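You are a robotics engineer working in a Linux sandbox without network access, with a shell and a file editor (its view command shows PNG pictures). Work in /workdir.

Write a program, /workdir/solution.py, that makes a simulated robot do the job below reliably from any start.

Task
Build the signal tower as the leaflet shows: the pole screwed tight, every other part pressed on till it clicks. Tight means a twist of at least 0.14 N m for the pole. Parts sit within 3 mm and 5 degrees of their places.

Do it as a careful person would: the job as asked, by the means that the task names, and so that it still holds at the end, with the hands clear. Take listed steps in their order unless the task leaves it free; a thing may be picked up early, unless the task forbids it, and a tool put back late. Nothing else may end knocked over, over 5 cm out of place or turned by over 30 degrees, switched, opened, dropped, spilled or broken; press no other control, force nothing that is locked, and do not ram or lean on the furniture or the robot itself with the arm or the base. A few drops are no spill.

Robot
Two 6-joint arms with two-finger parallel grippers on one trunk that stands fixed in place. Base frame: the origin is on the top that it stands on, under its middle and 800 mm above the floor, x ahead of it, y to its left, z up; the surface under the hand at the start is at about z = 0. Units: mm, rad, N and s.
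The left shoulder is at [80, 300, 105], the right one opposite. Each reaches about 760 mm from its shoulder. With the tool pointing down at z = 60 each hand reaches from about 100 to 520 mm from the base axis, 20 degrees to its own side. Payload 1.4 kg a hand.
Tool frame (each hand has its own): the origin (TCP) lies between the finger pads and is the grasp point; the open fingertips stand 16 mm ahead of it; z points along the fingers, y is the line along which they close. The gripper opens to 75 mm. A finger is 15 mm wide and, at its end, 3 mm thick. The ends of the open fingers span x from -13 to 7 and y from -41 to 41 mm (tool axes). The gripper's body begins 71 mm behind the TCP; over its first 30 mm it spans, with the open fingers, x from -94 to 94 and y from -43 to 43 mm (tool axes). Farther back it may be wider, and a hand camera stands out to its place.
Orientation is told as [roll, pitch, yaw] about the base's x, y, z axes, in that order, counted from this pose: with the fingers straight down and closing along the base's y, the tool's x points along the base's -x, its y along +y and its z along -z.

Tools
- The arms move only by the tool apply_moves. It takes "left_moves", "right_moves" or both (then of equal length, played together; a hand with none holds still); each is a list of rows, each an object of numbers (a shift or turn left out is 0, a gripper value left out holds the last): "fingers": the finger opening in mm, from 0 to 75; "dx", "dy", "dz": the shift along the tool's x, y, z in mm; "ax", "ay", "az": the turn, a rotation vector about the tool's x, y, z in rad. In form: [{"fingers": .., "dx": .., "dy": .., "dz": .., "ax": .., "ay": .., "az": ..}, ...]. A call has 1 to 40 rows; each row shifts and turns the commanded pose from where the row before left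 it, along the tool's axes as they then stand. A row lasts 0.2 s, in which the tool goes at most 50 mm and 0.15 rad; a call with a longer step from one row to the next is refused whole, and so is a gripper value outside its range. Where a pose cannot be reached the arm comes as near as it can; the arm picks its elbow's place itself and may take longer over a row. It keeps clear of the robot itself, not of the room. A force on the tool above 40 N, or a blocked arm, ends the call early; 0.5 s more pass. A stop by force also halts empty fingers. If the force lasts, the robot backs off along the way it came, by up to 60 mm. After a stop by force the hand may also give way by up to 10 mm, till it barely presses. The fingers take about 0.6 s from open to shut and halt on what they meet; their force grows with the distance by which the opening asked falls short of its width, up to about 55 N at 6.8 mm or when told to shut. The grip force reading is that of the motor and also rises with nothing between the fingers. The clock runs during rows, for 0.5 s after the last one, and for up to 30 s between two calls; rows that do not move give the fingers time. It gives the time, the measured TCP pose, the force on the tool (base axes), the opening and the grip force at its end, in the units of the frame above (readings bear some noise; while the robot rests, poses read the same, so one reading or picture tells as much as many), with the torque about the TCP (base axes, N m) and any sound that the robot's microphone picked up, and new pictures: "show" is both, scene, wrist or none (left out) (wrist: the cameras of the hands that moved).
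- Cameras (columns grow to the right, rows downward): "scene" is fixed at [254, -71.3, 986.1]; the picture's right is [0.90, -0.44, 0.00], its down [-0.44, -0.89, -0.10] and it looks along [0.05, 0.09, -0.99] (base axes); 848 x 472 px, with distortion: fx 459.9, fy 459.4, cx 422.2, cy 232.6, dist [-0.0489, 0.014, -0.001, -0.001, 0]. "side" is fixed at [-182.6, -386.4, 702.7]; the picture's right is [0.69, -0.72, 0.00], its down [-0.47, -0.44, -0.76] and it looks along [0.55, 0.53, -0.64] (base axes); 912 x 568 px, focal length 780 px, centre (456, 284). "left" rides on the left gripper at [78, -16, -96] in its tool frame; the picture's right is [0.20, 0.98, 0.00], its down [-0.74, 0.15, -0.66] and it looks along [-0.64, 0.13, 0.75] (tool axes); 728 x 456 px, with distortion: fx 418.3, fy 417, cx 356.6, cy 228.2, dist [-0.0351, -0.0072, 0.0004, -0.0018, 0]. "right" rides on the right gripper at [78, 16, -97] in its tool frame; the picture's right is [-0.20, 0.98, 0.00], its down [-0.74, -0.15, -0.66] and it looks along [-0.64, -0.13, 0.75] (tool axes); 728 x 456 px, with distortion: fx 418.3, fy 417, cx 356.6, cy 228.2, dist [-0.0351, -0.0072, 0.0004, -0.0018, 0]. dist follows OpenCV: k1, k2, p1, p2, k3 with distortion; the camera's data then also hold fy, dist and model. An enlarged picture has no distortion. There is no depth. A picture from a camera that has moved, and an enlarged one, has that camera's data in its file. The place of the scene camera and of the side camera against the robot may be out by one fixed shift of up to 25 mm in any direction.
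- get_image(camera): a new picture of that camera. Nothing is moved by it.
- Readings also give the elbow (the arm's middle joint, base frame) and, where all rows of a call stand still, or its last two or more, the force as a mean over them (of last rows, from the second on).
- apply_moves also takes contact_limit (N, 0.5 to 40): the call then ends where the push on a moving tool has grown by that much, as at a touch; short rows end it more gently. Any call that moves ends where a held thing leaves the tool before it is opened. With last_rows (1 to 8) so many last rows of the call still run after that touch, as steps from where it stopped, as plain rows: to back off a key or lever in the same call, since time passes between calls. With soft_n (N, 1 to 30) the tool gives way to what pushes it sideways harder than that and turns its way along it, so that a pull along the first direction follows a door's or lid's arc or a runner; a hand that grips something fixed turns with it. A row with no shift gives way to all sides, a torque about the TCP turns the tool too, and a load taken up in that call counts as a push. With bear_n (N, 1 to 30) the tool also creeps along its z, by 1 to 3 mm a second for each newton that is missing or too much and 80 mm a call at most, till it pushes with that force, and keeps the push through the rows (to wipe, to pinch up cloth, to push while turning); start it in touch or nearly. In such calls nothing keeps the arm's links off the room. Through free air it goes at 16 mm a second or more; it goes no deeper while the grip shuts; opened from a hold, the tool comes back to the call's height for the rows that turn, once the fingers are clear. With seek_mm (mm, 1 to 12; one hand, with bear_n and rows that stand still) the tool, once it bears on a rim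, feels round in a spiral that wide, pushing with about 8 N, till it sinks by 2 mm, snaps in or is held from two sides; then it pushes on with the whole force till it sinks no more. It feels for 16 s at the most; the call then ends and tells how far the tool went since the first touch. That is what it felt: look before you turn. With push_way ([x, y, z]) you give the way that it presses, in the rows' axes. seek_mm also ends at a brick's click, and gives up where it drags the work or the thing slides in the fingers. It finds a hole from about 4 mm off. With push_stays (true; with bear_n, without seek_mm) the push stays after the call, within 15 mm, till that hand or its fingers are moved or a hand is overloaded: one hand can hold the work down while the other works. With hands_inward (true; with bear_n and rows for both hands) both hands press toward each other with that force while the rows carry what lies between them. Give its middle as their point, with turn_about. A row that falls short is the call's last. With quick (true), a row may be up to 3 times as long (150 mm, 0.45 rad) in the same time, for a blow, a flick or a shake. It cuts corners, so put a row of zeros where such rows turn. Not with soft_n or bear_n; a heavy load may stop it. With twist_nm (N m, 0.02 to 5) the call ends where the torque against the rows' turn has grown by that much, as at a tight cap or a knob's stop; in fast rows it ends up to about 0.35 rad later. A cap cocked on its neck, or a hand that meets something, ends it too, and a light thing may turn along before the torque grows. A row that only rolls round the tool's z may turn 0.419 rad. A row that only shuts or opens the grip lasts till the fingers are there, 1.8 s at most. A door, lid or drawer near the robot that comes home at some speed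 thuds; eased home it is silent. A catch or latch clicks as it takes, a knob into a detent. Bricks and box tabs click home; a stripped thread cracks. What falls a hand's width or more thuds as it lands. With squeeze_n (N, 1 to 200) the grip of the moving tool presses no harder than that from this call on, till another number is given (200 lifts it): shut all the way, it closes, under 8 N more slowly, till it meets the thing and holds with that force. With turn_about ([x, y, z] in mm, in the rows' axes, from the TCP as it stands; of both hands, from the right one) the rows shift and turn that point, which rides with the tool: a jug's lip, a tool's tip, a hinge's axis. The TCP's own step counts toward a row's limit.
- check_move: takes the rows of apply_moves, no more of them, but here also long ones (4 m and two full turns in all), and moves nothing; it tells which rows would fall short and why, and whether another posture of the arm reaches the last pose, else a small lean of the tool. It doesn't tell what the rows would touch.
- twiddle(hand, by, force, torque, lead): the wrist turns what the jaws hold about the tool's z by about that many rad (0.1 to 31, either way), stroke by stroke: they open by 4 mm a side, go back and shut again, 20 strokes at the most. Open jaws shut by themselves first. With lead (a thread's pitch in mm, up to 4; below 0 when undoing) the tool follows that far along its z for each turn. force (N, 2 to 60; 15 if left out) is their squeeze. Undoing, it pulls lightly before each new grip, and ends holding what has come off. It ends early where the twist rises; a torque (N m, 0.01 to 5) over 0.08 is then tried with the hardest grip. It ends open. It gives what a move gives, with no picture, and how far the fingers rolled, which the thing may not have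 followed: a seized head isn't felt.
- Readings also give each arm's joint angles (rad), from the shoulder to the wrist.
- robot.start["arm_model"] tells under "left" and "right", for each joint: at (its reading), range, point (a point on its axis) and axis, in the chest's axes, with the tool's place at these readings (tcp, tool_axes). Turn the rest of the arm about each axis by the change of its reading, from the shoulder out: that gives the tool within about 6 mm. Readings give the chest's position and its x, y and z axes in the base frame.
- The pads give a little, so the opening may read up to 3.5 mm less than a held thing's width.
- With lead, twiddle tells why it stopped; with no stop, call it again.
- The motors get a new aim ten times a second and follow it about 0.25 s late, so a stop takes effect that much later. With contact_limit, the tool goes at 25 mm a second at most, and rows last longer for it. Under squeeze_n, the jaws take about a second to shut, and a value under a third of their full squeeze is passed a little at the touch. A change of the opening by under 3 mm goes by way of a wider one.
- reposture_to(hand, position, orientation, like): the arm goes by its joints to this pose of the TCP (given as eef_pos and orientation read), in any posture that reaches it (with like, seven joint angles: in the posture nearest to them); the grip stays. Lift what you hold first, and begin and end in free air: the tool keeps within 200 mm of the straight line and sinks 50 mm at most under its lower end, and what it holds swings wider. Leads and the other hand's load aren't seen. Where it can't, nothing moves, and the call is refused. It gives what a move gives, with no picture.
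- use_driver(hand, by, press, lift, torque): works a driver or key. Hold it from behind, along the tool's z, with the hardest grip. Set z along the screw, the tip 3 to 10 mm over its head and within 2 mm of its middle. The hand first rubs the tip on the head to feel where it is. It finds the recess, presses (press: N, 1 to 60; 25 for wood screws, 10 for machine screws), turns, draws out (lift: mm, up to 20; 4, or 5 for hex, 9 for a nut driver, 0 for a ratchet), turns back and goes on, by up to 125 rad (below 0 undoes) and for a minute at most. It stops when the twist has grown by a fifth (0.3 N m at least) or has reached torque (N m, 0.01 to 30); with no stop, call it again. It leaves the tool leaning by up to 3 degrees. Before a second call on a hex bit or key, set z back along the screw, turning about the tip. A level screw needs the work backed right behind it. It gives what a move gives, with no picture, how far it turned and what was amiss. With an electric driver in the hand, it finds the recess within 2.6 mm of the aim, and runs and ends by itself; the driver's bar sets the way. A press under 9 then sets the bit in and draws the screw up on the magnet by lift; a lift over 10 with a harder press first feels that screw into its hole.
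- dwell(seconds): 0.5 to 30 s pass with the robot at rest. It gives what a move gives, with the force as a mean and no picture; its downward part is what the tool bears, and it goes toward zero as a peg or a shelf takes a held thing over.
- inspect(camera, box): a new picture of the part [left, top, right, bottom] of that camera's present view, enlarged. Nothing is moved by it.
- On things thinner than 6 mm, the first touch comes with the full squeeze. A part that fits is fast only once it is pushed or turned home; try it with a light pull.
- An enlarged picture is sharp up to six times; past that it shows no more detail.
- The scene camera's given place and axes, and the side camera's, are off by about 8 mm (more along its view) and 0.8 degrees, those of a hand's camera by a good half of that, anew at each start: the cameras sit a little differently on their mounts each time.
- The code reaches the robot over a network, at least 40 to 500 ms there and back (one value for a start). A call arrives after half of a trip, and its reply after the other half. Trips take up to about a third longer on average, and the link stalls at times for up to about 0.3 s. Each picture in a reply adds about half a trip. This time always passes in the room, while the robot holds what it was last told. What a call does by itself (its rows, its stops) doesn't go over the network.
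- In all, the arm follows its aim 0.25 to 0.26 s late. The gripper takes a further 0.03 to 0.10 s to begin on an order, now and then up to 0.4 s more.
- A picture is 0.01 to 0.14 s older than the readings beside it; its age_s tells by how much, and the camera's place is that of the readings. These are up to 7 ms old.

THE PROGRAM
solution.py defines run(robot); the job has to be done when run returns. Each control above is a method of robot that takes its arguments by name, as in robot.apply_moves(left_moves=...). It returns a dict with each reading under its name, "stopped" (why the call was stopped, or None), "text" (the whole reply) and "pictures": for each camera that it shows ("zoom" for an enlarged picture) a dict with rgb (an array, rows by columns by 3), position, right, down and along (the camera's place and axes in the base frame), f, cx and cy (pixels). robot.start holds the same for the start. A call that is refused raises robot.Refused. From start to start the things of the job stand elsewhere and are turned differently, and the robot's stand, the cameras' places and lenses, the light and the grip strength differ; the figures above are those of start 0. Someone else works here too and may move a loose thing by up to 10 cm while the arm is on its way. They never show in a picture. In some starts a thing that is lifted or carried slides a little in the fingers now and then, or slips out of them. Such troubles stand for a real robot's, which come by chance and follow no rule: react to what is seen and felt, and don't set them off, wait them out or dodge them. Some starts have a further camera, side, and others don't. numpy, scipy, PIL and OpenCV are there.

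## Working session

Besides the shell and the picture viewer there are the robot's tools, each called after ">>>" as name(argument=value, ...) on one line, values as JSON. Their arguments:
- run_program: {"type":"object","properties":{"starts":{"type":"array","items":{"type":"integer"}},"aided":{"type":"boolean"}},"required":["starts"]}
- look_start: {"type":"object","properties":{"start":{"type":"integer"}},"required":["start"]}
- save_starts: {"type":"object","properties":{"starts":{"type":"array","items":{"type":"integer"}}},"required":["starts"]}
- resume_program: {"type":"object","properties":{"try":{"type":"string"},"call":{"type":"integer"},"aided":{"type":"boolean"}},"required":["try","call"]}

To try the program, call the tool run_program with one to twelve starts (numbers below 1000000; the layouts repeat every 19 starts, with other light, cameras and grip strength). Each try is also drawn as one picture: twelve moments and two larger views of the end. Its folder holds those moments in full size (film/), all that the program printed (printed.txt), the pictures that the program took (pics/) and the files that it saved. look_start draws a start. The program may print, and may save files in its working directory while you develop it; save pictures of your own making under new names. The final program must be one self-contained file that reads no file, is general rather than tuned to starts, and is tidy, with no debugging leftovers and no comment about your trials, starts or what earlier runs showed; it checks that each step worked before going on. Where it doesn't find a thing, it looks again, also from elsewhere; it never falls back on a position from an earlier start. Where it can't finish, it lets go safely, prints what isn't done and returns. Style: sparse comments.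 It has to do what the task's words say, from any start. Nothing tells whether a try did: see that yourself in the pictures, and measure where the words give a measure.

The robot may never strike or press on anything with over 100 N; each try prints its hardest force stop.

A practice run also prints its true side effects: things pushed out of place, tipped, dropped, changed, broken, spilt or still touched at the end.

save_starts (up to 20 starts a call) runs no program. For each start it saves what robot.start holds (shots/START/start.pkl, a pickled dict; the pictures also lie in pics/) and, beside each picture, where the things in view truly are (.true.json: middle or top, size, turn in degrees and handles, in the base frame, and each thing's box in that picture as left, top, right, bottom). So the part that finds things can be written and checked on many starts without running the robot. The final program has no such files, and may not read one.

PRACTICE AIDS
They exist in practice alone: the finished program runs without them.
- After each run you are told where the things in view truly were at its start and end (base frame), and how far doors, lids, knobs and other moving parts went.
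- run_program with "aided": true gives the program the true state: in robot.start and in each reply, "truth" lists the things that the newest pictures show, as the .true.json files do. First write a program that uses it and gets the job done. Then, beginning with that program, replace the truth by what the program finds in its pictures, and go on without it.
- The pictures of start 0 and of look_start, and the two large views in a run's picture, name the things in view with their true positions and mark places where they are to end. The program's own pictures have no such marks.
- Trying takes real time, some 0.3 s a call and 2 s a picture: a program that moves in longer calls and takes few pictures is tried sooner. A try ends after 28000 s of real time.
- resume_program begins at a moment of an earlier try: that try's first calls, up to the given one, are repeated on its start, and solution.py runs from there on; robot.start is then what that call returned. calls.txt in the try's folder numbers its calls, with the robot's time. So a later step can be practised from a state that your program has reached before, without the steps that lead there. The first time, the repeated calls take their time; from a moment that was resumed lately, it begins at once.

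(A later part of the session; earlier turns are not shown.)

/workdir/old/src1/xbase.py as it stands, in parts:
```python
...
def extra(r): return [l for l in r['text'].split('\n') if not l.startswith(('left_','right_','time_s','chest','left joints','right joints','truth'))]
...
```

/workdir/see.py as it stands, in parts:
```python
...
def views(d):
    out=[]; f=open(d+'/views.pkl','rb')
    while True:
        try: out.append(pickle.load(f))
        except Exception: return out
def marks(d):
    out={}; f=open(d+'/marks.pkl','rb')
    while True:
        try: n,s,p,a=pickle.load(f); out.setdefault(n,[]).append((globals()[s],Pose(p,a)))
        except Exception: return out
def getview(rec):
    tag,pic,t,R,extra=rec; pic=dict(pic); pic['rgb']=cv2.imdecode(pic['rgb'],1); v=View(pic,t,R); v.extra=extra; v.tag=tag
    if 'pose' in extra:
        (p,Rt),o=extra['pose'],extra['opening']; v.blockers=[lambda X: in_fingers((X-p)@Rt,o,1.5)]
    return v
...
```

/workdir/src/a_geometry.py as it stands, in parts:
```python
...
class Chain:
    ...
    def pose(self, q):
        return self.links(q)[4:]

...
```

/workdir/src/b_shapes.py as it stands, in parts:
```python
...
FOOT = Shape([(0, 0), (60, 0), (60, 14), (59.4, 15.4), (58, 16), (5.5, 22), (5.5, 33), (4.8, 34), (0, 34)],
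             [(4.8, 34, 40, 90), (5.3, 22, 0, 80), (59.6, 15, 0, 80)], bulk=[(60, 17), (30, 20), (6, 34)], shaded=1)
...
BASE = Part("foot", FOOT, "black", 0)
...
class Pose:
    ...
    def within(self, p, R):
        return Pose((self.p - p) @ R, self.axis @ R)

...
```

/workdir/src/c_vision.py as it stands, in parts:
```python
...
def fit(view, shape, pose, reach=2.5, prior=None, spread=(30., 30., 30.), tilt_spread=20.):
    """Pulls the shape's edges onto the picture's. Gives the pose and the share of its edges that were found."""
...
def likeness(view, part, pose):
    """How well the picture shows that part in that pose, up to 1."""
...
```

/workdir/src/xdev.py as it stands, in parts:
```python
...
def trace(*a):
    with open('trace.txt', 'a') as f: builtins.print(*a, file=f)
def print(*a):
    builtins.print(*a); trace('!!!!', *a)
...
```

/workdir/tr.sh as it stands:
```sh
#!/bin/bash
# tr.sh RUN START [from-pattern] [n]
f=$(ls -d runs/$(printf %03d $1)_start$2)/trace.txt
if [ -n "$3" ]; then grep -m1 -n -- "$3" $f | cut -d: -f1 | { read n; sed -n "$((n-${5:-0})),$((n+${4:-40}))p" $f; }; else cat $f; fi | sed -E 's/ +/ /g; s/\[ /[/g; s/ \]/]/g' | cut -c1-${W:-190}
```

View /workdir/v/see.png

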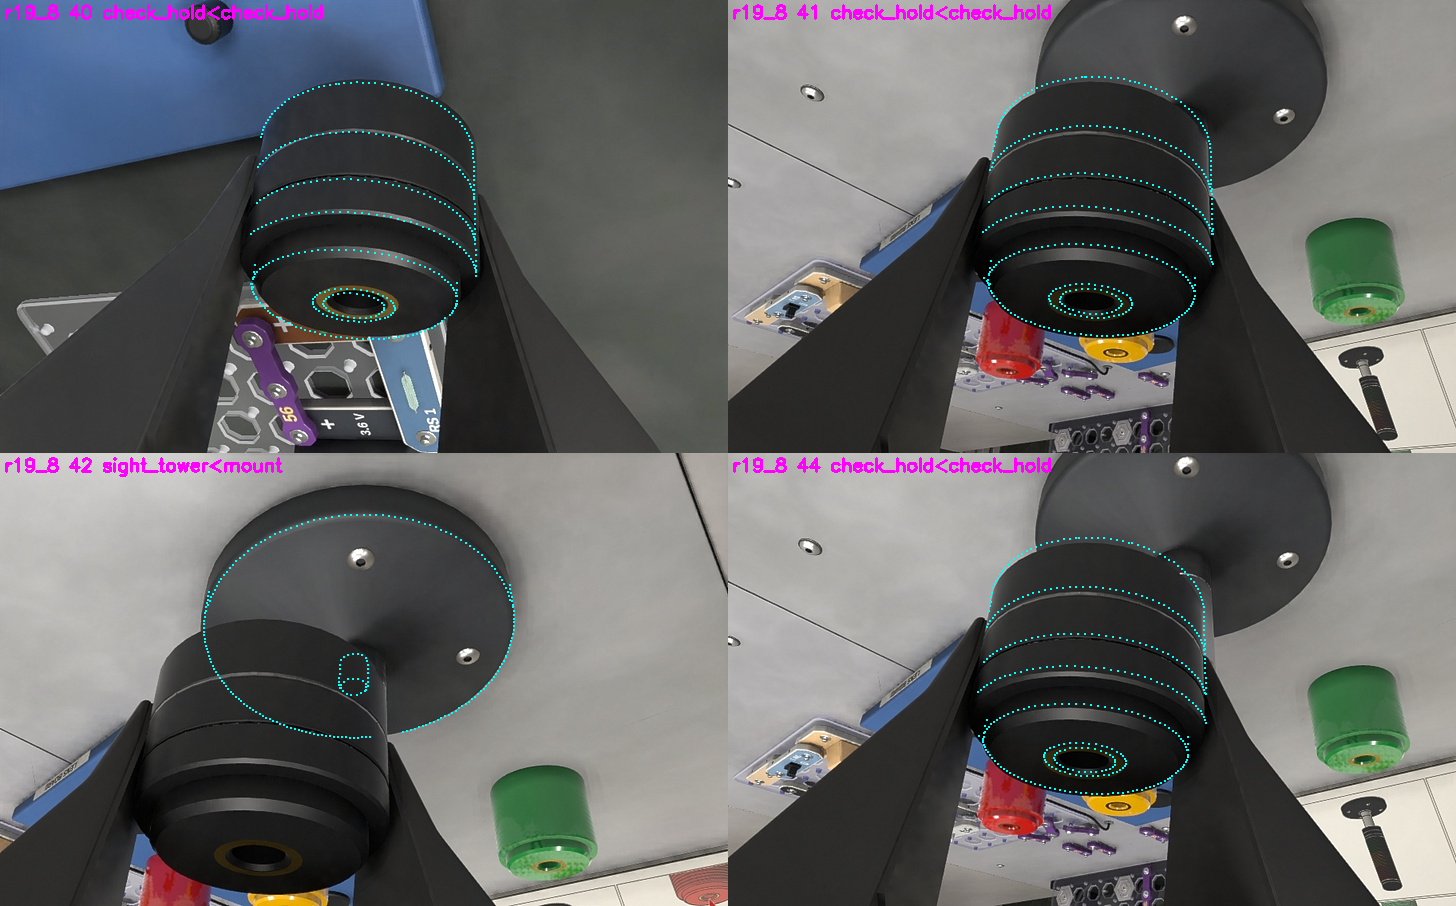

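```bash
cd /workdir; W=150 ./tr.sh 19 1 'inspect top cover' 48 1; echo; W=150 ./tr.sh 19 7 'inspect top cover' 200 1 | grep -v 'pick<\|survey\|foot 0'| tail -42
```

```text
 view 84 search top cover 4.5s [(0.85, 19), (0.84, 19), (0.6, 160), (0.52, 62), (0.51, 12)]
 inspect top cover (array([232.9, 148. , 16.7]), 19, array([0.4, 9.9, -0.4])) truth (array([233., 150., 17.]), 20)
 plan top cover 0.6s left slant -40.0 [5.8 0. 11.9] q [-37. -10. 137. 42. -18. -59.] pick [0.2] mount [0.2] None
 #541 993s l pick<fetch [235.6 168. 74.] lag [12 -8 10 -5 -11 -16] F [0.3, -0.6, -1.4] Mz 0.04 op 63.0 0.0 
 view 85 refind top cover [1.7 1.1 0.2] turned 2.0 share 0.76 like 0.72
 #544 996s l pick<fetch [235.4 159.9 44.2] lag [-9 13 3 -6 7 10] F [0.8, 0.5, 1.4] Mz -0.02 op 63.0 0.2 
 #545 997s l pick<fetch [234.5 159.5 44.6] lag [-5 4 -11 0 5 6] F [-0.5, 1.3, -0.9] Mz 0.02 op 63.0 0.1 
 #546 998s l pick<fetch [237.5 157.9 46.] lag [-1 -11 5 -7 3 0] F [0.6, -0.5, 0.3] Mz 0.01 op 63.0 0.1 
 #547 1000s l pick<fetch [234.4 152.4 20.3] lag [-14 11 4 -7 11 16] F [0.3, -0.6, 0.7] Mz -0.03 op 63.0 0.1 
 #548 1002s l pick<fetch [233.7 151.5 20.9] lag [-7 2 -16 4 9 10] F [0.7, 0.8, -0.2] Mz -0.03 op 63.0 0.0 
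 #549 1003s l pick<fetch [235.8 149.9 22.7] lag [-4 -5 -8 -9 4 9] F [0.4, 0.7, -0.9] Mz 0.03 op 63.0 0.0 
 #550 1004s l pick<fetch [235.5 150.1 22.5] lag [-2 -3 13 -5 -2 3] F [0.5, -0.9, 0.2] Mz 0.0 op 63.0 0.1 
 #551 1006s l pick<fetch [235.2 150.1 22.5] lag [-2 -1 11 -4 0 3] F [1.4, -1.1, 1.6] Mz -0.04 op 48.3 51.9 
 #552 1007s l pick<fetch [235.2 150.1 22.5] lag [-2 -1 11 -4 0 3] F [-0.5, -0.6, -0.1] Mz 0.03 op 48.3 51.6 
 #553 1009s l pick<fetch [233.9 151.7 51.6] lag [-5 -9 -14 4 4 -4] F [0.6, 0.4, -0.4] Mz 0.01 op 48.3 52.0 
 view 86 hold [-1.5 1.7 1.1] slant -40.2 -> -41.3 y 1.4
 #555 1015s l sight_tower<mount [274.2 18.5 289.1] lag [-4 16 -13 -8 4 7] F [-0.4, 0.2, -0.4] Mz 0.0 op 48.3 52.6 
 view 87 hold [-0.4 -0.6 1.8] slant -41.3 -> -42.0 y 0.9
 view 88 refind red lens [0.9 0.2 1.6] turned 0.2 share 0.85 like 0.51
 #559 1019s l mount<add [275.7 15.9 263.7] lag [2 -10 13 -16 4 4] F [1.1, 0.1, 0.9] Mz -0.02 op 48.3 52.4 
 #560 1020s l mount<add [276.3 16.4 253.8] lag [6 -9 10 -14 -7 -5] F [-0.1, -1.0, 1.3] Mz 0.01 op 48.3 51.9 
 #561 1021s l mount<add [276.8 15.3 254.3] lag [6 4 -13 -8 -8 -5] F [0.0, 0.1, -1.1] Mz 0.01 op 48.3 51.8 
 #562 1022s l mount<add [276.9 15.5 254.4] lag [6 3 -14 3 -8 -6] F [-0.2, -0.1, 0.1] Mz -0.01 op 48.3 52.1 
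 #563 1024s l mount<add [277.1 15.5 254.4] lag [5 5 -14 3 -7 -4] F [-0.8, 0.3, -0.8] Mz 0.0 op 48.3 52.0 
 #564 1025s l mount<add [277.6 15.1 253.1] lag [4 2 18 -2 -10 -4] F [0.4, 0.1, 4.1] Mz -0.02 op 48.3 51.8 
 #565 1026s l press<mount [276.4 17.2 248.7] lag [1 20 17 34 -5 0] F [0.0, 0.8, 2.0] Mz -0.01 op 48.3 51.7 
 #566 1028s l press<mount [277. 17.3 247.6] lag [0 31 29 75 -5 2] F [-0.3, -0.6, 5.2] Mz -0.01 op 48.3 51.5 
 #567 1029s l press<mount [276.7 17.4 247.] lag [1 42 45 112 -5 3] F [-1.0, 0.0, 9.6] Mz 0.04 op 48.3 51.9 
 #568 1030s l press<mount [276.5 18.6 245.9] lag [1 56 56 150 -5 7] F [-1.1, -1.0, 12.3] Mz 0.09 op 48.3 51.7 
 #569 1032s l press<mount [276.5 18.8 243.4] lag [1 67 75 198 -5 8] F [-1.6, -0.2, 15.8] Mz 0.02 op 48.3 52.1 
 #570 1033s l press<mount [276.1 19.1 238.9] lag [1 78 88 249 -3 11] F [-1.6, -0.4, 18.9] Mz 0.05 op 48.3 51.9 
!!!! putting on the top cover: it doesn't click
 #571 1035s l back_off<recover [277.7 17.2 273.8] lag [-2 3 -25 21 5 1] F [0.0, 0.7, 0.1] Mz 0.0 op 48.3 51.3 
 #572 1042s l park<survey [68.7 625. 231.4] lag [13 -18 29 -25 -7 0] F [0.7, 1.3, -0.2] Mz -0.01 op 48.3 51.4 
 survey view 89 3s foot [281.9 10.3 0.] leaflet [465. -36. 0.] gain (1.017+0.007j)
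 foot 0.83 [274 16] 1
 #579 1056s l sight_tower<mount [280.2 14.5 287.3] lag [-6 -22 19 -15 3 0] F [0.3, -1.4, 1.8] Mz -0.02 op 48.3 51.8 
 view 90 hold [-1.4 -0.1 1.9] slant -42.0 -> -41.2 y 0.7
 view 91 refind red lens [-0.4 0.1 1.9] turned 0.2 share 0.85 like 0.49
 #583 1060s l mount<add [275.7 18. 262.8] lag [-7 -8 4 -6 7 3] F [1.3, -0.4, 2.2] Mz -0.03 op 48.3 52.2 
 #584 1062s l mount<add [275. 17.9 254.6] lag [-3 -13 14 -17 3 -2] F [0.5, -0.6, 0.6] Mz -0.05 op 48.3 51.7 
 #585 1063s l mount<add [275.5 18.2 254.1] lag [0 -11 9 -14 2 4] F [0.6, -0.3, 0.1] Mz 0.0 op 48.3 51.8 
 #586 1064s l mount<add [275.1 17.4 254.7] lag [0 -11 -2 -14 -2 -1] F [0.0, -0.2, -0.6] Mz 0.0 op 48.3 51.8 
 #587 1065s l mount<add [275.5 17.6 255.1] lag [4 -10 7 -11 -1 -1] F [0.0, 0.0, -1.4] Mz -0.04 op 48.3 51.7 
 #588 1066s l mount<add [276.5 16.8 249.9] lag [1 -4 12 -1 -3 -5] F [0.6, -1.3, 1.6] Mz 0.04 op 48.3 52.7 
 #589 1068s l press<mount [276. 16.3 248.9] lag [1 16 14 47 1 1] F [-1.1, 0.9, 1.4] Mz -0.05 op 48.3 51.8 
 #590 1069s l press<mount [275.7 17.1 247.9] lag [2 31 24 87 0 3] F [0.3, -0.4, 5.0] Mz 0.01 op 48.3 51.5 
 #591 1070s l press<mount [277.1 18.1 246.9] lag [-3 39 41 123 0 5] F [-0.6, 0.4, 7.1] Mz 0.02 op 48.3 52.0 
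 #592 1072s l press<mount [275.9 18.8 245.7] lag [0 52 53 157 -1 6] F [-0.5, -1.4, 10.6] Mz 0.04 op 48.3 52.2 
 #593 1073s l press<mount [275.6 18.6 244.9] lag [1 68 71 210 0 8] F [-1.3, -0.9, 16.3] Mz 0.05 op 48.3 51.6 

 #580 1123s r press<mount [286.6 66. 247.6] lag [1 20 3 55 -1 0] F [0.5, -0.2, 0.8] Mz 0.02 op 48.6 56.1 
 #581 1124s r press<mount [287. 65.8 246.5] lag [3 33 18 91 -3 0] F [0.8, 0.1, 3.8] Mz -0.01 op 48.6 55.8 
 #582 1126s r press<mount [286.3 66. 245.6] lag [0 45 34 126 -3 -3] F [0.3, 0.8, 7.7] Mz 0.04 op 48.6 56.0 
 #583 1127s r press<mount [285.2 65.1 244.2] lag [-1 59 48 157 -5 -6] F [0.3, 0.9, 10.6] Mz -0.05 op 48.6 56.0 
!!!! putting on the top cover: it doesn't click
 #584 1129s r back_off<recover [285.3 64.4 282.5] lag [0 14 -24 14 2 0] F [0.3, -1.6, -1.5] Mz -0.01 op 48.6 55.9 
 #592 1151s r sight_tower<mount [284.2 66.6 287.4] lag [-4 -6 -5 0 -1 6] F [0.3, 1.0, 0.7] Mz -0.02 op 48.6 56.1 
 view 92 hold [0.2 -0.2 -0.5] slant -39.7 -> -40.1 y -0.3
 view 93 refind red lens [1.7 -0.8 1.7] turned 0.2 share 0.92 like 0.51
 #596 1156s r mount<add [287.3 63.2 263.1] lag [-5 -9 4 -10 8 3] F [1.3, 3.3, 2.1] Mz -0.04 op 48.6 55.8 
 #597 1157s r mount<add [286.3 63.4 253.2] lag [-1 -9 3 -11 7 -5] F [0.7, 1.4, 0.6] Mz 0.02 op 48.6 56.3 
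 #598 1159s r mount<add [287.1 63.8 253.5] lag [-3 1 -17 -10 6 1] F [0.2, -0.8, -0.3] Mz -0.02 op 48.6 55.6 
 #599 1160s r mount<add [287.2 65.4 258.6] lag [-3 -6 -8 -6 6 -5] F [0.3, -0.7, -1.7] Mz 0.03 op 48.6 55.9 
 #600 1161s r mount<add [286.5 63.5 252.5] lag [-4 5 2 4 5 0] F [0.5, 0.8, 1.2] Mz 0.01 op 48.6 55.8 
 #601 1163s r mount<add [287.7 64.9 251.7] lag [-1 2 5 5 3 3] F [-0.1, 1.0, 1.8] Mz -0.02 op 48.6 55.9 
 #602 1164s r press<mount [286.4 65.6 251.] lag [-3 27 6 53 -1 -1] F [-0.2, 1.0, 4.5] Mz -0.02 op 48.6 55.9 
 #603 1165s r press<mount [287.8 64.9 250.6] lag [-6 32 -1 52 2 4] F [-0.7, -0.4, 3.8] Mz 0.03 op 48.6 56.0 
 #604 1167s r press<mount [286.8 66.3 249.6] lag [-3 36 -9 56 -1 -1] F [-0.3, -0.3, 1.2] Mz 0.05 op 48.6 55.6 
 #605 1168s r press<mount [287.5 65.4 246.5] lag [-1 29 27 81 -2 -4] F [-0.3, 1.0, 6.3] Mz -0.01 op 48.6 56.6 
 #606 1170s r press<mount [287.4 64.9 245.5] lag [0 51 28 129 -5 -6] F [-0.6, 1.3, 9.3] Mz -0.03 op 48.6 56.1 
 #607 1171s r press<mount [286.1 64.5 244.1] lag [-3 62 45 158 -2 -5] F [-0.3, 0.2, 9.1] Mz -0.02 op 48.6 56.1 
!!!! putting on the top cover: it doesn't click
 #608 1173s r back_off<recover [285. 63.2 284.5] lag [-1 11 -8 1 0 -2] F [0.1, -1.2, -1.7] Mz -0.02 op 48.6 55.8 
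 #616 1195s r sight_tower<mount [288.6 63. 292.4] lag [4 0 5 -4 0 3] F [0.1, 1.2, 0.1] Mz -0.01 op 48.5 55.5 
 view 95 hold [0.3 -0.2 0.1] slant -40.1 -> -39.7 y -0.5
 view 96 refind red lens [-1.6 0.9 1.4] turned 0.2 share 0.93 like 0.51
 #620 1200s r mount<add [285. 64.6 263.5] lag [5 -9 5 -11 -8 -7] F [1.5, 1.6, 1.5] Mz 0.02 op 48.5 56.5 
 #621 1202s r mount<add [285.7 64.7 253.8] lag [3 -12 7 -12 -7 -4] F [0.9, 0.9, -0.1] Mz 0.05 op 48.5 55.8 
 #622 1203s r mount<add [286. 66.8 259.2] lag [3 -11 0 -11 -6 -4] F [0.3, -0.4, -1.7] Mz 0.01 op 48.5 55.9 
 #623 1204s r mount<add [285.4 64.2 253.6] lag [0 -6 -2 -6 -4 -2] F [0.9, 3.2, 1.7] Mz 0.01 op 48.5 55.7 
 #624 1205s r mount<add [285.1 65.1 255.] lag [2 10 -18 7 -2 2] F [-0.6, -1.6, -1.9] Mz 0.0 op 48.5 55.5 
 #625 1207s r mount<add [286.9 67. 249.] lag [-2 -12 17 -5 3 0] F [0.8, 1.4, 1.8] Mz 0.0 op 48.5 56.0 
 #626 1208s r press<mount [286.2 66.9 247.4] lag [-1 17 7 49 -1 -1] F [0.4, -0.2, 0.7] Mz -0.01 op 48.5 55.7 
 #627 1210s r press<mount [285.9 66.8 246.2] lag [-2 29 23 83 2 0] F [0.8, -0.1, 4.2] Mz 0.03 op 48.5 55.8 
 #628 1212s r press<mount [286. 66.4 245.5] lag [-2 46 33 124 2 -2] F [0.1, 1.2, 8.8] Mz 0.04 op 48.6 56.2 
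 #629 1213s r press<mount [286.2 64.7 243.9] lag [2 63 42 160 -3 -5] F [-0.8, 0.5, 10.4] Mz -0.07 op 48.6 56.0 ['heard: snap']
 #630 1214s r mount<add [287.7 67.2 247.8] lag [-2 2 5 13 4 1] F [1.2, -1.0, 1.5] Mz 0.0 op 48.6 55.9 ['heard: pop']
 #631 1216s r let_go<mount [287.5 67. 247.7] lag [-1 3 2 13 1 1] F [1.0, 1.6, -0.9] Mz -0.01 op 63.4 0.1 
 #632 1218s r back_off<let_go [268.1 33.9 290.] lag [-6 0 -21 7 8 6] F [-0.1, -0.3, -1.5] Mz -0.01 op 63.4 0.0 
 #633 1225s r park<stand_clear [63.6 -619.5 222.3] lag [-2 -9 6 -9 0 -2] F [-0.4, -1.0, 0.4] Mz 0.02 op 63.4 0.0 
!!!! The tower is built.
END calls 634 cpu 214 real 1579
```

```bash
cd /workdir; W=190 ./tr.sh 19 5 'search green lens' 32 1| grep -v 'foot 0'; echo;  W=190 ./tr.sh 19 9 'search pole' 30 1| grep -v 'foot 0'; echo; W=190 ./tr.sh 19 10 'search pole' 8 1
```

```text
 #368 634s r inspect<locate [178.6 -147.5 104.1] lag [5 -6 17 -15 3 -2] F [0.9, 1.2, 0.8] Mz -0.03 op 74.9 0.1 
 view 52 search green lens 5.5s [(0.61, 94), (0.48, 95), (0.36, 90), (0.31, 71), (0.29, 69)]
 inspect green lens (array([182.5, -114.4, 19.4]), 94, array([11. , 6.4, -11.3])) truth (array([173., -129., 25.]), 90)
 plan green lens 0.6s right slant -70.0 [21.6 0. 12.9] q [86. -10. 145. 44. -24. 92.] pick [0.7] mount [1.2] None
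 #371 648s r pick<fetch [159. -111.7 76.7] lag [4 -3 15 -8 -8 11] F [-0.4, 0.8, 0.1] Mz 0.02 op 64.2 0.0 
 view 53 refind green lens [0.3 2.6 -0.] turned 0.5 share 0.38 like -0.15
!!!! putting on the green lens: it is no longer there
 #375 659s r park<survey [72.8 -629.7 234.6] lag [-7 0 12 -1 2 2] F [0.0, -0.6, 1.6] Mz 0.04 op 64.2 0.1 
 survey view 54 3s foot [223.9 81.3 0.] leaflet [530. 82. 0.] gain (0.998+0.014j)
 #384 673s r inspect<locate [191.2 -139.9 105.1] lag [8 -1 18 -7 4 -3] F [0.8, 1.0, -0.1] Mz 0.0 op 75.0 0.0 
 view 55 search green lens 3.3s [(0.63, 93), (0.48, 71), (0.38, 62), (0.37, 89), (0.3, 69)]
 inspect green lens (array([182.7, -114.9, 18.9]), 93, array([0.2, -0.8, -11.9])) truth (array([173., -129., 25.]), 90)
 plan green lens 0.4s right slant -70.0 [21.6 0. 12.9] q [85. -10. 145. 44. -23. 93.] pick [0.5] mount [1.2] None
 #387 684s r pick<fetch [160. -112.8 76.] lag [5 5 9 -3 -9 4] F [0.6, -0.5, 0.8] Mz -0.03 op 64.1 0.1 
 view 56 refind green lens [-0.7 3. 0.3] turned 0.1 share 0.34 like -0.20
!!!! putting on the green lens: it is no longer there
 #391 695s r park<survey [69.5 -625.9 235.] lag [5 4 16 -20 -5 -5] F [-1.0, -0.7, 2.0] Mz 0.0 op 64.1 0.0 
 survey view 57 2s foot [223.9 81.3 0.] leaflet [530. 82. 0.] gain (0.995+0.016j)
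 #400 708s r inspect<locate [190.6 -138.6 103.2] lag [-1 2 8 8 7 6] F [0.3, 0.2, 0.4] Mz -0.01 op 74.9 0.1 
 view 58 search green lens 3.3s [(0.6, 93), (0.47, 70), (0.45, 89), (0.36, 66), (0.34, 63)]
 inspect green lens (array([183. , -114.8, 18.8]), 93, array([0.4, -0.3, -11.9])) truth (array([173., -129., 25.]), 90)
 plan green lens 0.4s right slant -70.0 [21.6 0. 12.9] q [85. -10. 145. 44. -23. 93.] pick [0.5] mount [1.2] None
 #403 718s r pick<fetch [159.7 -114.1 75.2] lag [-1 -5 10 -12 -7 11] F [1.2, 0.5, 0.7] Mz -0.02 op 64.0 0.0 
 view 59 refind green lens [-0. 3.1 0.5] turned 0.9 share 0.38 like -0.15
!!!! putting on the green lens: it is no longer there
 #407 730s r park<survey [68.8 -628.9 236.1] lag [10 -3 23 -15 -11 -10] F [-0.5, -1.4, 1.0] Mz 0.01 op 64.0 0.0 
 survey view 60 2s foot [223.9 81.3 0.] leaflet [530. 82. 0.] gain (0.993+0.017j)
 #416 743s r inspect<locate [189.5 -140.1 99.4] lag [1 1 -6 15 7 8] F [1.2, 0.4, 0.7] Mz -0.01 op 75.1 0.0 
 view 61 search green lens 3.4s [(0.59, 92), (0.47, 93), (0.44, 89), (0.36, 78), (0.29, 94)]
 #419 753s r inspect<locate [214.4 -129.9 91.6] lag [4 13 11 -14 11 -10] F [0.3, 0.7, 0.0] Mz 0.0 op 75.1 0.1 
 view 62 search green lens 3.3s [(0.86, 88), (0.86, 88), (0.58, 75), (0.57, 94), (0.49, 93)]

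 #80 147s l inspect<locate [188. 190.3 95.4] lag [-10 -5 16 -15 -9 13] F [0.9, -0.7, 0.4] Mz 0.03 op 75.0 0.1 
 view 31 search pole 4.2s [(0.61, 90), (0.6, 90), (0.48, 59), (0.44, 61), (0.43, 18)]
 inspect pole (array([187.4, 170.2, 14.8]), 90, array([0.2, 5.8, -7.1])) truth (array([171., 171., 13.]), 90)
 plan pole 0.9s left slant -60.0 [32.9 0. 24.] q [-91. -29. 161. 45. 30. -96.] pick [1.7] mount [0.8] None
 #83 160s l pick<fetch [158.2 189.7 87.3] lag [0 0 0 0 0 0] F [0.5, -0.7, -0.7] Mz 0.05 op 39.8 0.0 ["left hand out of reach, approached as far as the arm can: row 26 (row 26: the arm would 
!!!! putting on the pole: a pose is out of reach
 #84 167s l park<survey [72.9 643. 248.4] lag [8 -15 24 -8 2 7] F [0.9, 1.4, 2.7] Mz -0.02 op 39.8 0.1 
 survey view 32 4s foot [287.7 11.2 0.] leaflet [540. -2. 0.] gain (1.016-0.012j)
 pole 0.72 [187 170] 97 | terminal unit 0.72 [393 163] 0 | green lamp 0.53 [564 250] 90 | green lens 0.76 [494 -239] 0 | yellow lamp 0.71 [472 314] 84 | yellow lens 0.65 [202 -126] 85 | red 
 #91 179s l inspect<locate [190.9 193.5 94.6] lag [-4 -7 16 2 -9 7] F [-0.4, 0.8, 0.0] Mz -0.01 op 74.9 0.0 
 view 33 search pole 4.8s [(0.63, 90), (0.5, 64), (0.45, 49), (0.44, 51), (0.42, 118)]
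 inspect pole (array([187.2, 170.7, 14.7]), 90, array([-0.6, 0.9, -7.2])) truth (array([171., 171., 13.]), 90)
 plan pole 0.8s left slant -60.0 [32.9 0. 24.] q [-91. -30. 161. 45. 29. -96.] pick [1.8] mount [0.8] None
 #94 192s l pick<fetch [157.5 192.4 89.1] lag [0 0 0 0 0 0] F [0.9, 0.1, 0.0] Mz 0.02 op 39.8 0.0 ["left hand out of reach, approached as far as the arm can: row 25 (row 25: the arm would me
!!!! putting on the pole: a pose is out of reach
 #95 200s l park<survey [77.4 641.9 246.3] lag [19 -6 6 5 6 3] F [0.2, 0.3, 1.4] Mz 0.01 op 39.8 0.2 
 survey view 34 3s foot [287.7 11.2 0.] leaflet [540. -2. 0.] gain (1.019-0.013j)
 pole 0.72 [187 171] 97 | terminal unit 0.72 [394 164] 0 | green lamp 0.53 [565 250] 90 | green lens 0.76 [494 -240] 0 | yellow lamp 0.71 [472 315] 84 | yellow lens 0.65 [201 -127] 85 | red 
 #102 212s l inspect<locate [187.5 193.9 93.1] lag [3 2 4 3 -9 4] F [1.5, 0.9, 0.9] Mz 0.01 op 75.0 0.1 
 view 35 search pole 4.6s [(0.49, 57), (0.44, 60), (0.43, 47), (0.41, 19), (0.39, 70)]
 #105 222s l inspect<locate [216.5 223.1 106.8] lag [-10 4 11 -14 0 8] F [-0.7, -0.3, 0.5] Mz 0.01 op 75.0 0.0 
 view 36 search pole 4.2s [(0.57, 85), (0.54, 79), (0.51, 92), (0.49, 90), (0.45, 70)]
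 #108 236s l park<inspect [71.6 634.9 238.6] lag [4 9 -23 -4 6 12] F [0.2, -0.4, -1.4] Mz -0.03 op 75.0 0.0 
 #110 244s r inspect<locate [178.6 145.9 88.4] lag [-5 10 -8 5 -4 -1] F [-1.0, -3.0, -0.8] Mz 0.01 op 75.3 0.0 
 view 37 search pole 4.5s [(0.63, 91), (0.54, 81), (0.53, 77), (0.52, 94), (0.51, 74)]
 inspect pole None truth (array([171., 171., 13.]), 90)
!!!! putting on the pole: it is not in sight
 #113 254s r recover<persist [180.2 145.9 88.5] lag [-2 8 -5 4 -5 -3] F [-0.9, -1.5, -1.4] Mz 0.0 op 75.3 0.1 
 #114 256s r back_off<recover [179.3 140.9 114.3] lag [1 10 -17 14 -2 -1] F [-0.9, -1.1, -0.9] Mz -0.02 op 75.3 0.1 
 #115 264s r park<survey [54.2 -628.5 227.2] lag [-3 -1 1 -6 4 -1] F [-0.1, -1.9, 1.3] Mz 0.0 op 75.3 0.1 
 survey view 38 16s foot [287.7 11.2 0.] leaflet [540. -2. 0.] gain (1.019-0.013j)
 terminal unit 0.72 [394 164] 0 | green lamp 0.53 [565 250] 90 | green lens 0.76 [494 -240] 0 | yellow lamp 0.71 [472 315] 84 | yellow lens 0.65 [201 -127] 85 | red lamp 0.69 [293 133] 5 | r

 #86 150s l inspect<locate [175. 221.5 98.] lag [-3 5 17 -17 -8 2] F [0.7, 0.4, 0.7] Mz -0.01 op 75.0 0.2 
 view 31 search pole 5.0s [(0.65, 89), (0.65, 89), (0.53, 69), (0.47, 13), (0.42, 46)]
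 inspect pole (array([169.7, 207.3, 14.3]), 89, array([2.4, 3.6, -6.8])) truth (array([176., 204., 12.]), 90)
 plan pole 0.9s left slant -60.0 [22.2 0. 25.5] q [-92. -12. 152. 60. 26. -80.] pick [0.4] mount [1.5] None
 #89 164s l pick<fetch [143.7 189.7 73.5] lag [-7 7 10 -14 13 -8] F [0.2, -0.4, -0.5] Mz 0.05 op 40.0 0.0 
 view 32 refind pole [-1.7 -0.1 0.6] turned 0.4 share 0.91 like 0.73
 #92 167s l pick<fetch [149.3 194.9 56.] lag [0 0 0 0 0 0] F [-0.3, -0.4, -0.8] Mz 0.02 op 40.0 0.1 ["left hand out of reach, approached as far as the arm can: row 3 (row 3: the arm would me
!!!! putting on the pole: a pose is out of reach
 #94 177s l park<survey [62.7 621.1 228.7] lag [5 0 4 -1 5 -2] F [0.6, -0.8, 0.6] Mz 0.02 op 40.0 0.1 
 survey view 33 4s foot [380.5 27.7 0.] leaflet [524. 120. 0.] gain (1.001-0.012j)
```

```bash
cd /workdir; export OMP_NUM_THREADS=1 OPENBLAS_NUM_THREADS=1; grep -h "out of reach, app" runs/019_*/trace.txt | sed -E 's/.*\["//' | cut -c1-330 | sort | uniq -c | head; grep -h "heard" runs/019_*/trace.txt | sed -E "s/.*heard/heard/" | sort | uniq -c; python see.py r19_5 52 53 62 r19_1 87 88 r19_9 35 -c 3 -z .8
```

```text
      1 left hand out of reach, approached as far as the arm can: row 18 (row 18: the arm would meet the robot's body; short by 13.0 mm and 0.052 rad)"]
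      2 left hand out of reach, approached as far as the arm can: row 18 (row 18: the arm would meet the robot's body; short by 14.0 mm and 0.07 rad)"]
      2 left hand out of reach, approached as far as the arm can: row 18 (row 18: the arm would meet the robot's body; short by 15.0 mm and 0.07 rad)"]
      1 left hand out of reach, approached as far as the arm can: row 18 (row 18: the arm would meet the robot's body; short by 16.0 mm and 0.07 rad)"]
      1 left hand out of reach, approached as far as the arm can: row 18 (row 18: the arm would meet the robot's body; short by 19.0 mm and 0.087 rad)"]
      1 left hand out of reach, approached as far as the arm can: row 25 (row 25: the arm would meet the robot's body; short by 3.0 mm and 0.087 rad)"]
      1 left hand out of reach, approached as far as the arm can: row 26 (row 26: the arm would meet the robot's body; short by 5.0 mm and 0.122 rad)"]
      1 left hand out of reach, approached as far as the arm can: row 27 (row 27: the arm would meet the robot's body; short by 4.0 mm and 0.122 rad)"]
      1 left hand out of reach, approached as far as the arm can: row 3 (row 3: the arm would meet the robot's body; short by 10.0 mm and 0.0 rad)"]
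      1 heard: pop']
     49 heard: snap']
```

View /workdir/v/see.png

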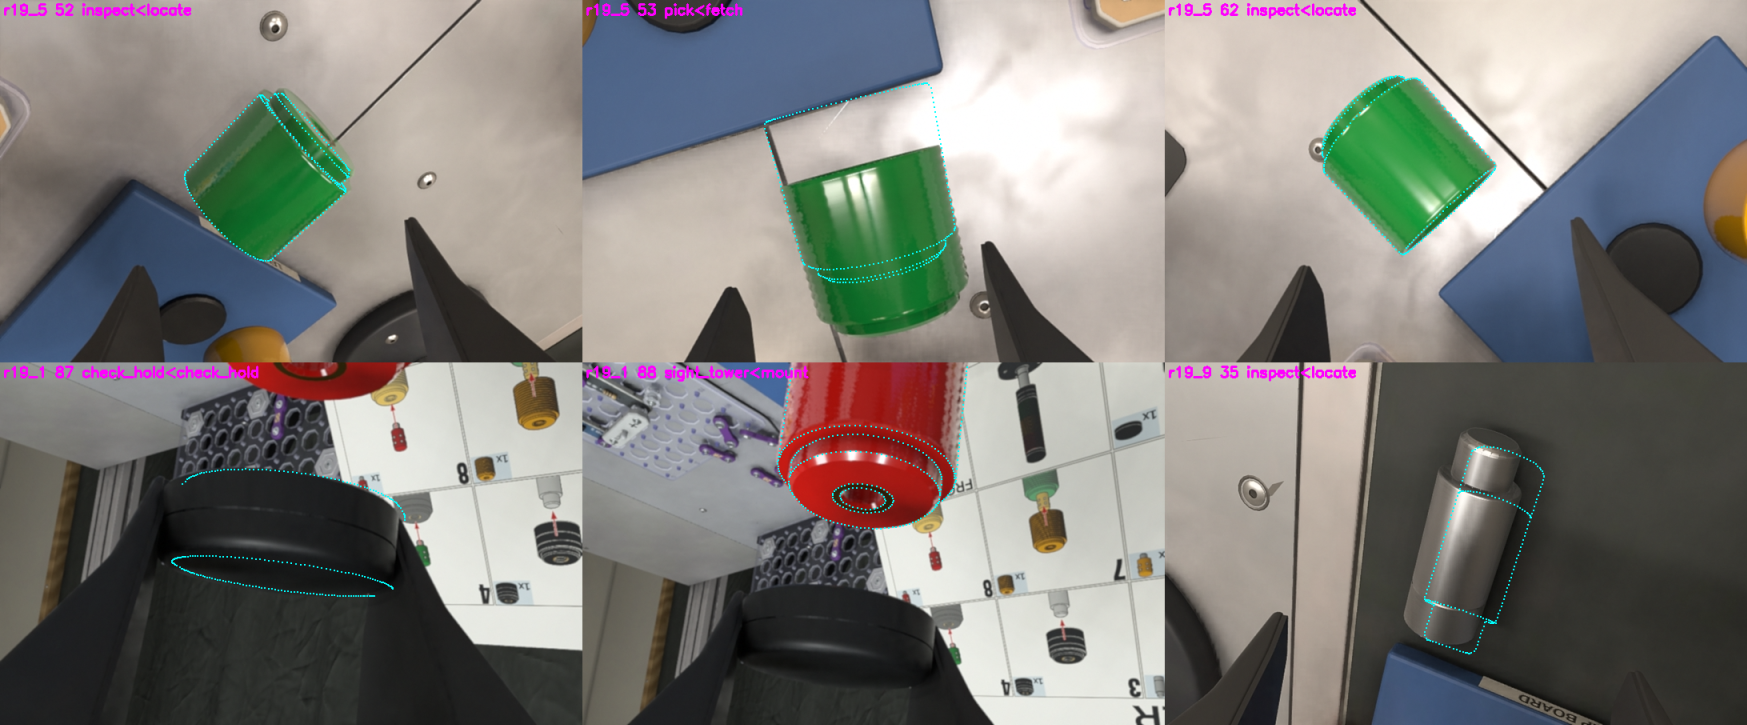

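```bash
cd /workdir; export OMP_NUM_THREADS=1 OPENBLAS_NUM_THREADS=1; cat > an30.py <<'E'
# extract foot sightings of calibration tours -> cal2.pkl
from see import *
import re
out={}
for d in sorted(glob.glob('runs/01[89]_*')):
    V,M=views(d),marks(d); s=int(d.split('start')[1]); rows=[]
    lag={int(m[1]):np.array(m[2].split(),float) for m in re.finditer(r'#(\d+) .*? lag \[(.*?)\]',open(d+'/trace.txt').read())}
    T=[r[4]['truth'] for r in V if r[0]=='top']
    for n,rec in enumerate(V):
        if rec[0].startswith('tour') and n in M:
            e=rec[4]
            if V[n+1][0].startswith('tour') and n+1 not in M:
                v=getview(V[n+1]); pose,share=fit(v,FOOT,M[n][0][1]); like=likeness(v,BASE,pose)
                rows.append(dict(n=n+1,arm=e['arm'],read=v.extra['read'],seen=pose.within(v.t,v.R),share=share,like=like,lag=lag[max(k for k in lag if k<e['call'])],t=v.t,R=v.R))
            else: print(d,n,'no zoom')
    out[d]=(s,rows,T[0]['tower foot']['centre'],T[1]['tower foot']['centre'])
    print(d,len(rows),out[d][2:],np.round([r['share'] for r in rows],2))
pickle.dump(out,open('cal2.pkl','wb'))
E
python an30.py; ls runs/019_start1/pics | head -5
```

```text
runs/018_start0 14 ([422.0, 96.0, 17.0], [422.0, 96.0, 17.0]) [0.82 0.83 0.78 0.79 0.8  0.76 0.81 0.81 0.78 0.8  0.8  0.9  0.73 0.82]
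runs/019_start1 14 ([275.0, 13.0, 17.0], [275.0, 13.0, 17.0]) [0.79 0.81 0.83 0.92 0.73 0.95 0.53 0.81 0.68 0.84 0.78 0.81 0.91 0.74]
runs/019_start10 14 ([385.0, 24.0, 17.0], [385.0, 24.0, 17.0]) [0.77 0.77 0.8  0.84 0.88 0.74 0.77 0.8  0.73 0.73 0.82 0.78 0.68 0.76]
runs/019_start2 14 ([449.0, 74.0, 17.0], [449.0, 74.0, 17.0]) [0.8  0.79 0.78 0.78 0.83 0.71 0.78 0.84 0.75 0.84 0.8  0.79 0.78 0.81]
runs/019_start3 14 ([249.0, -2.0, 17.0], [249.0, -2.0, 17.0]) [0.82 0.83 0.8  0.91 0.66 0.94 0.8  0.8  0.78 0.81 0.91 0.75 0.86 0.75]
runs/019_start4 14 ([359.0, 126.0, 17.0], [359.0, 126.0, 17.0]) [0.79 0.93 0.76 0.77 0.84 0.71 0.75 0.84 0.77 0.78 0.7  0.78 0.85 0.83]
runs/019_start5 11 no zoom
runs/019_start5 13 ([224.0, 77.0, 17.0], [224.0, 77.0, 17.0]) [0.86 0.84 0.84 0.91 0.66 0.56 0.78 0.79 0.66 0.51 0.51 0.82 0.74]
runs/019_start6 14 ([236.0, -18.0, 17.0], [236.0, -18.0, 17.0]) [0.8  0.78 0.59 0.79 0.67 0.96 0.61 0.84 0.74 0.64 0.77 0.83 0.79 0.7 ]
runs/019_start7 14 ([290.0, 73.0, 17.0], [290.0, 73.0, 17.0]) [0.82 0.92 0.8  0.83 0.8  0.83 0.75 0.83 0.81 0.78 0.76 0.78 0.79 0.78]
runs/019_start8 14 ([240.0, 44.0, 17.0], [240.0, 44.0, 17.0]) [0.82 0.8  0.75 0.78 0.88 0.9  0.76 0.77 0.78 0.81 0.72 0.79 0.83 0.77]
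runs/019_start9 14 ([273.0, 16.0, 17.0], [273.0, 16.0, 17.0]) [0.82 0.82 0.82 0.92 0.67 0.77 0.48 0.8  0.61 0.84 0.85 0.75 0.86 0.74]
000_left.json
000_left.png
000_right.json
000_right.png
000_scene.json
```

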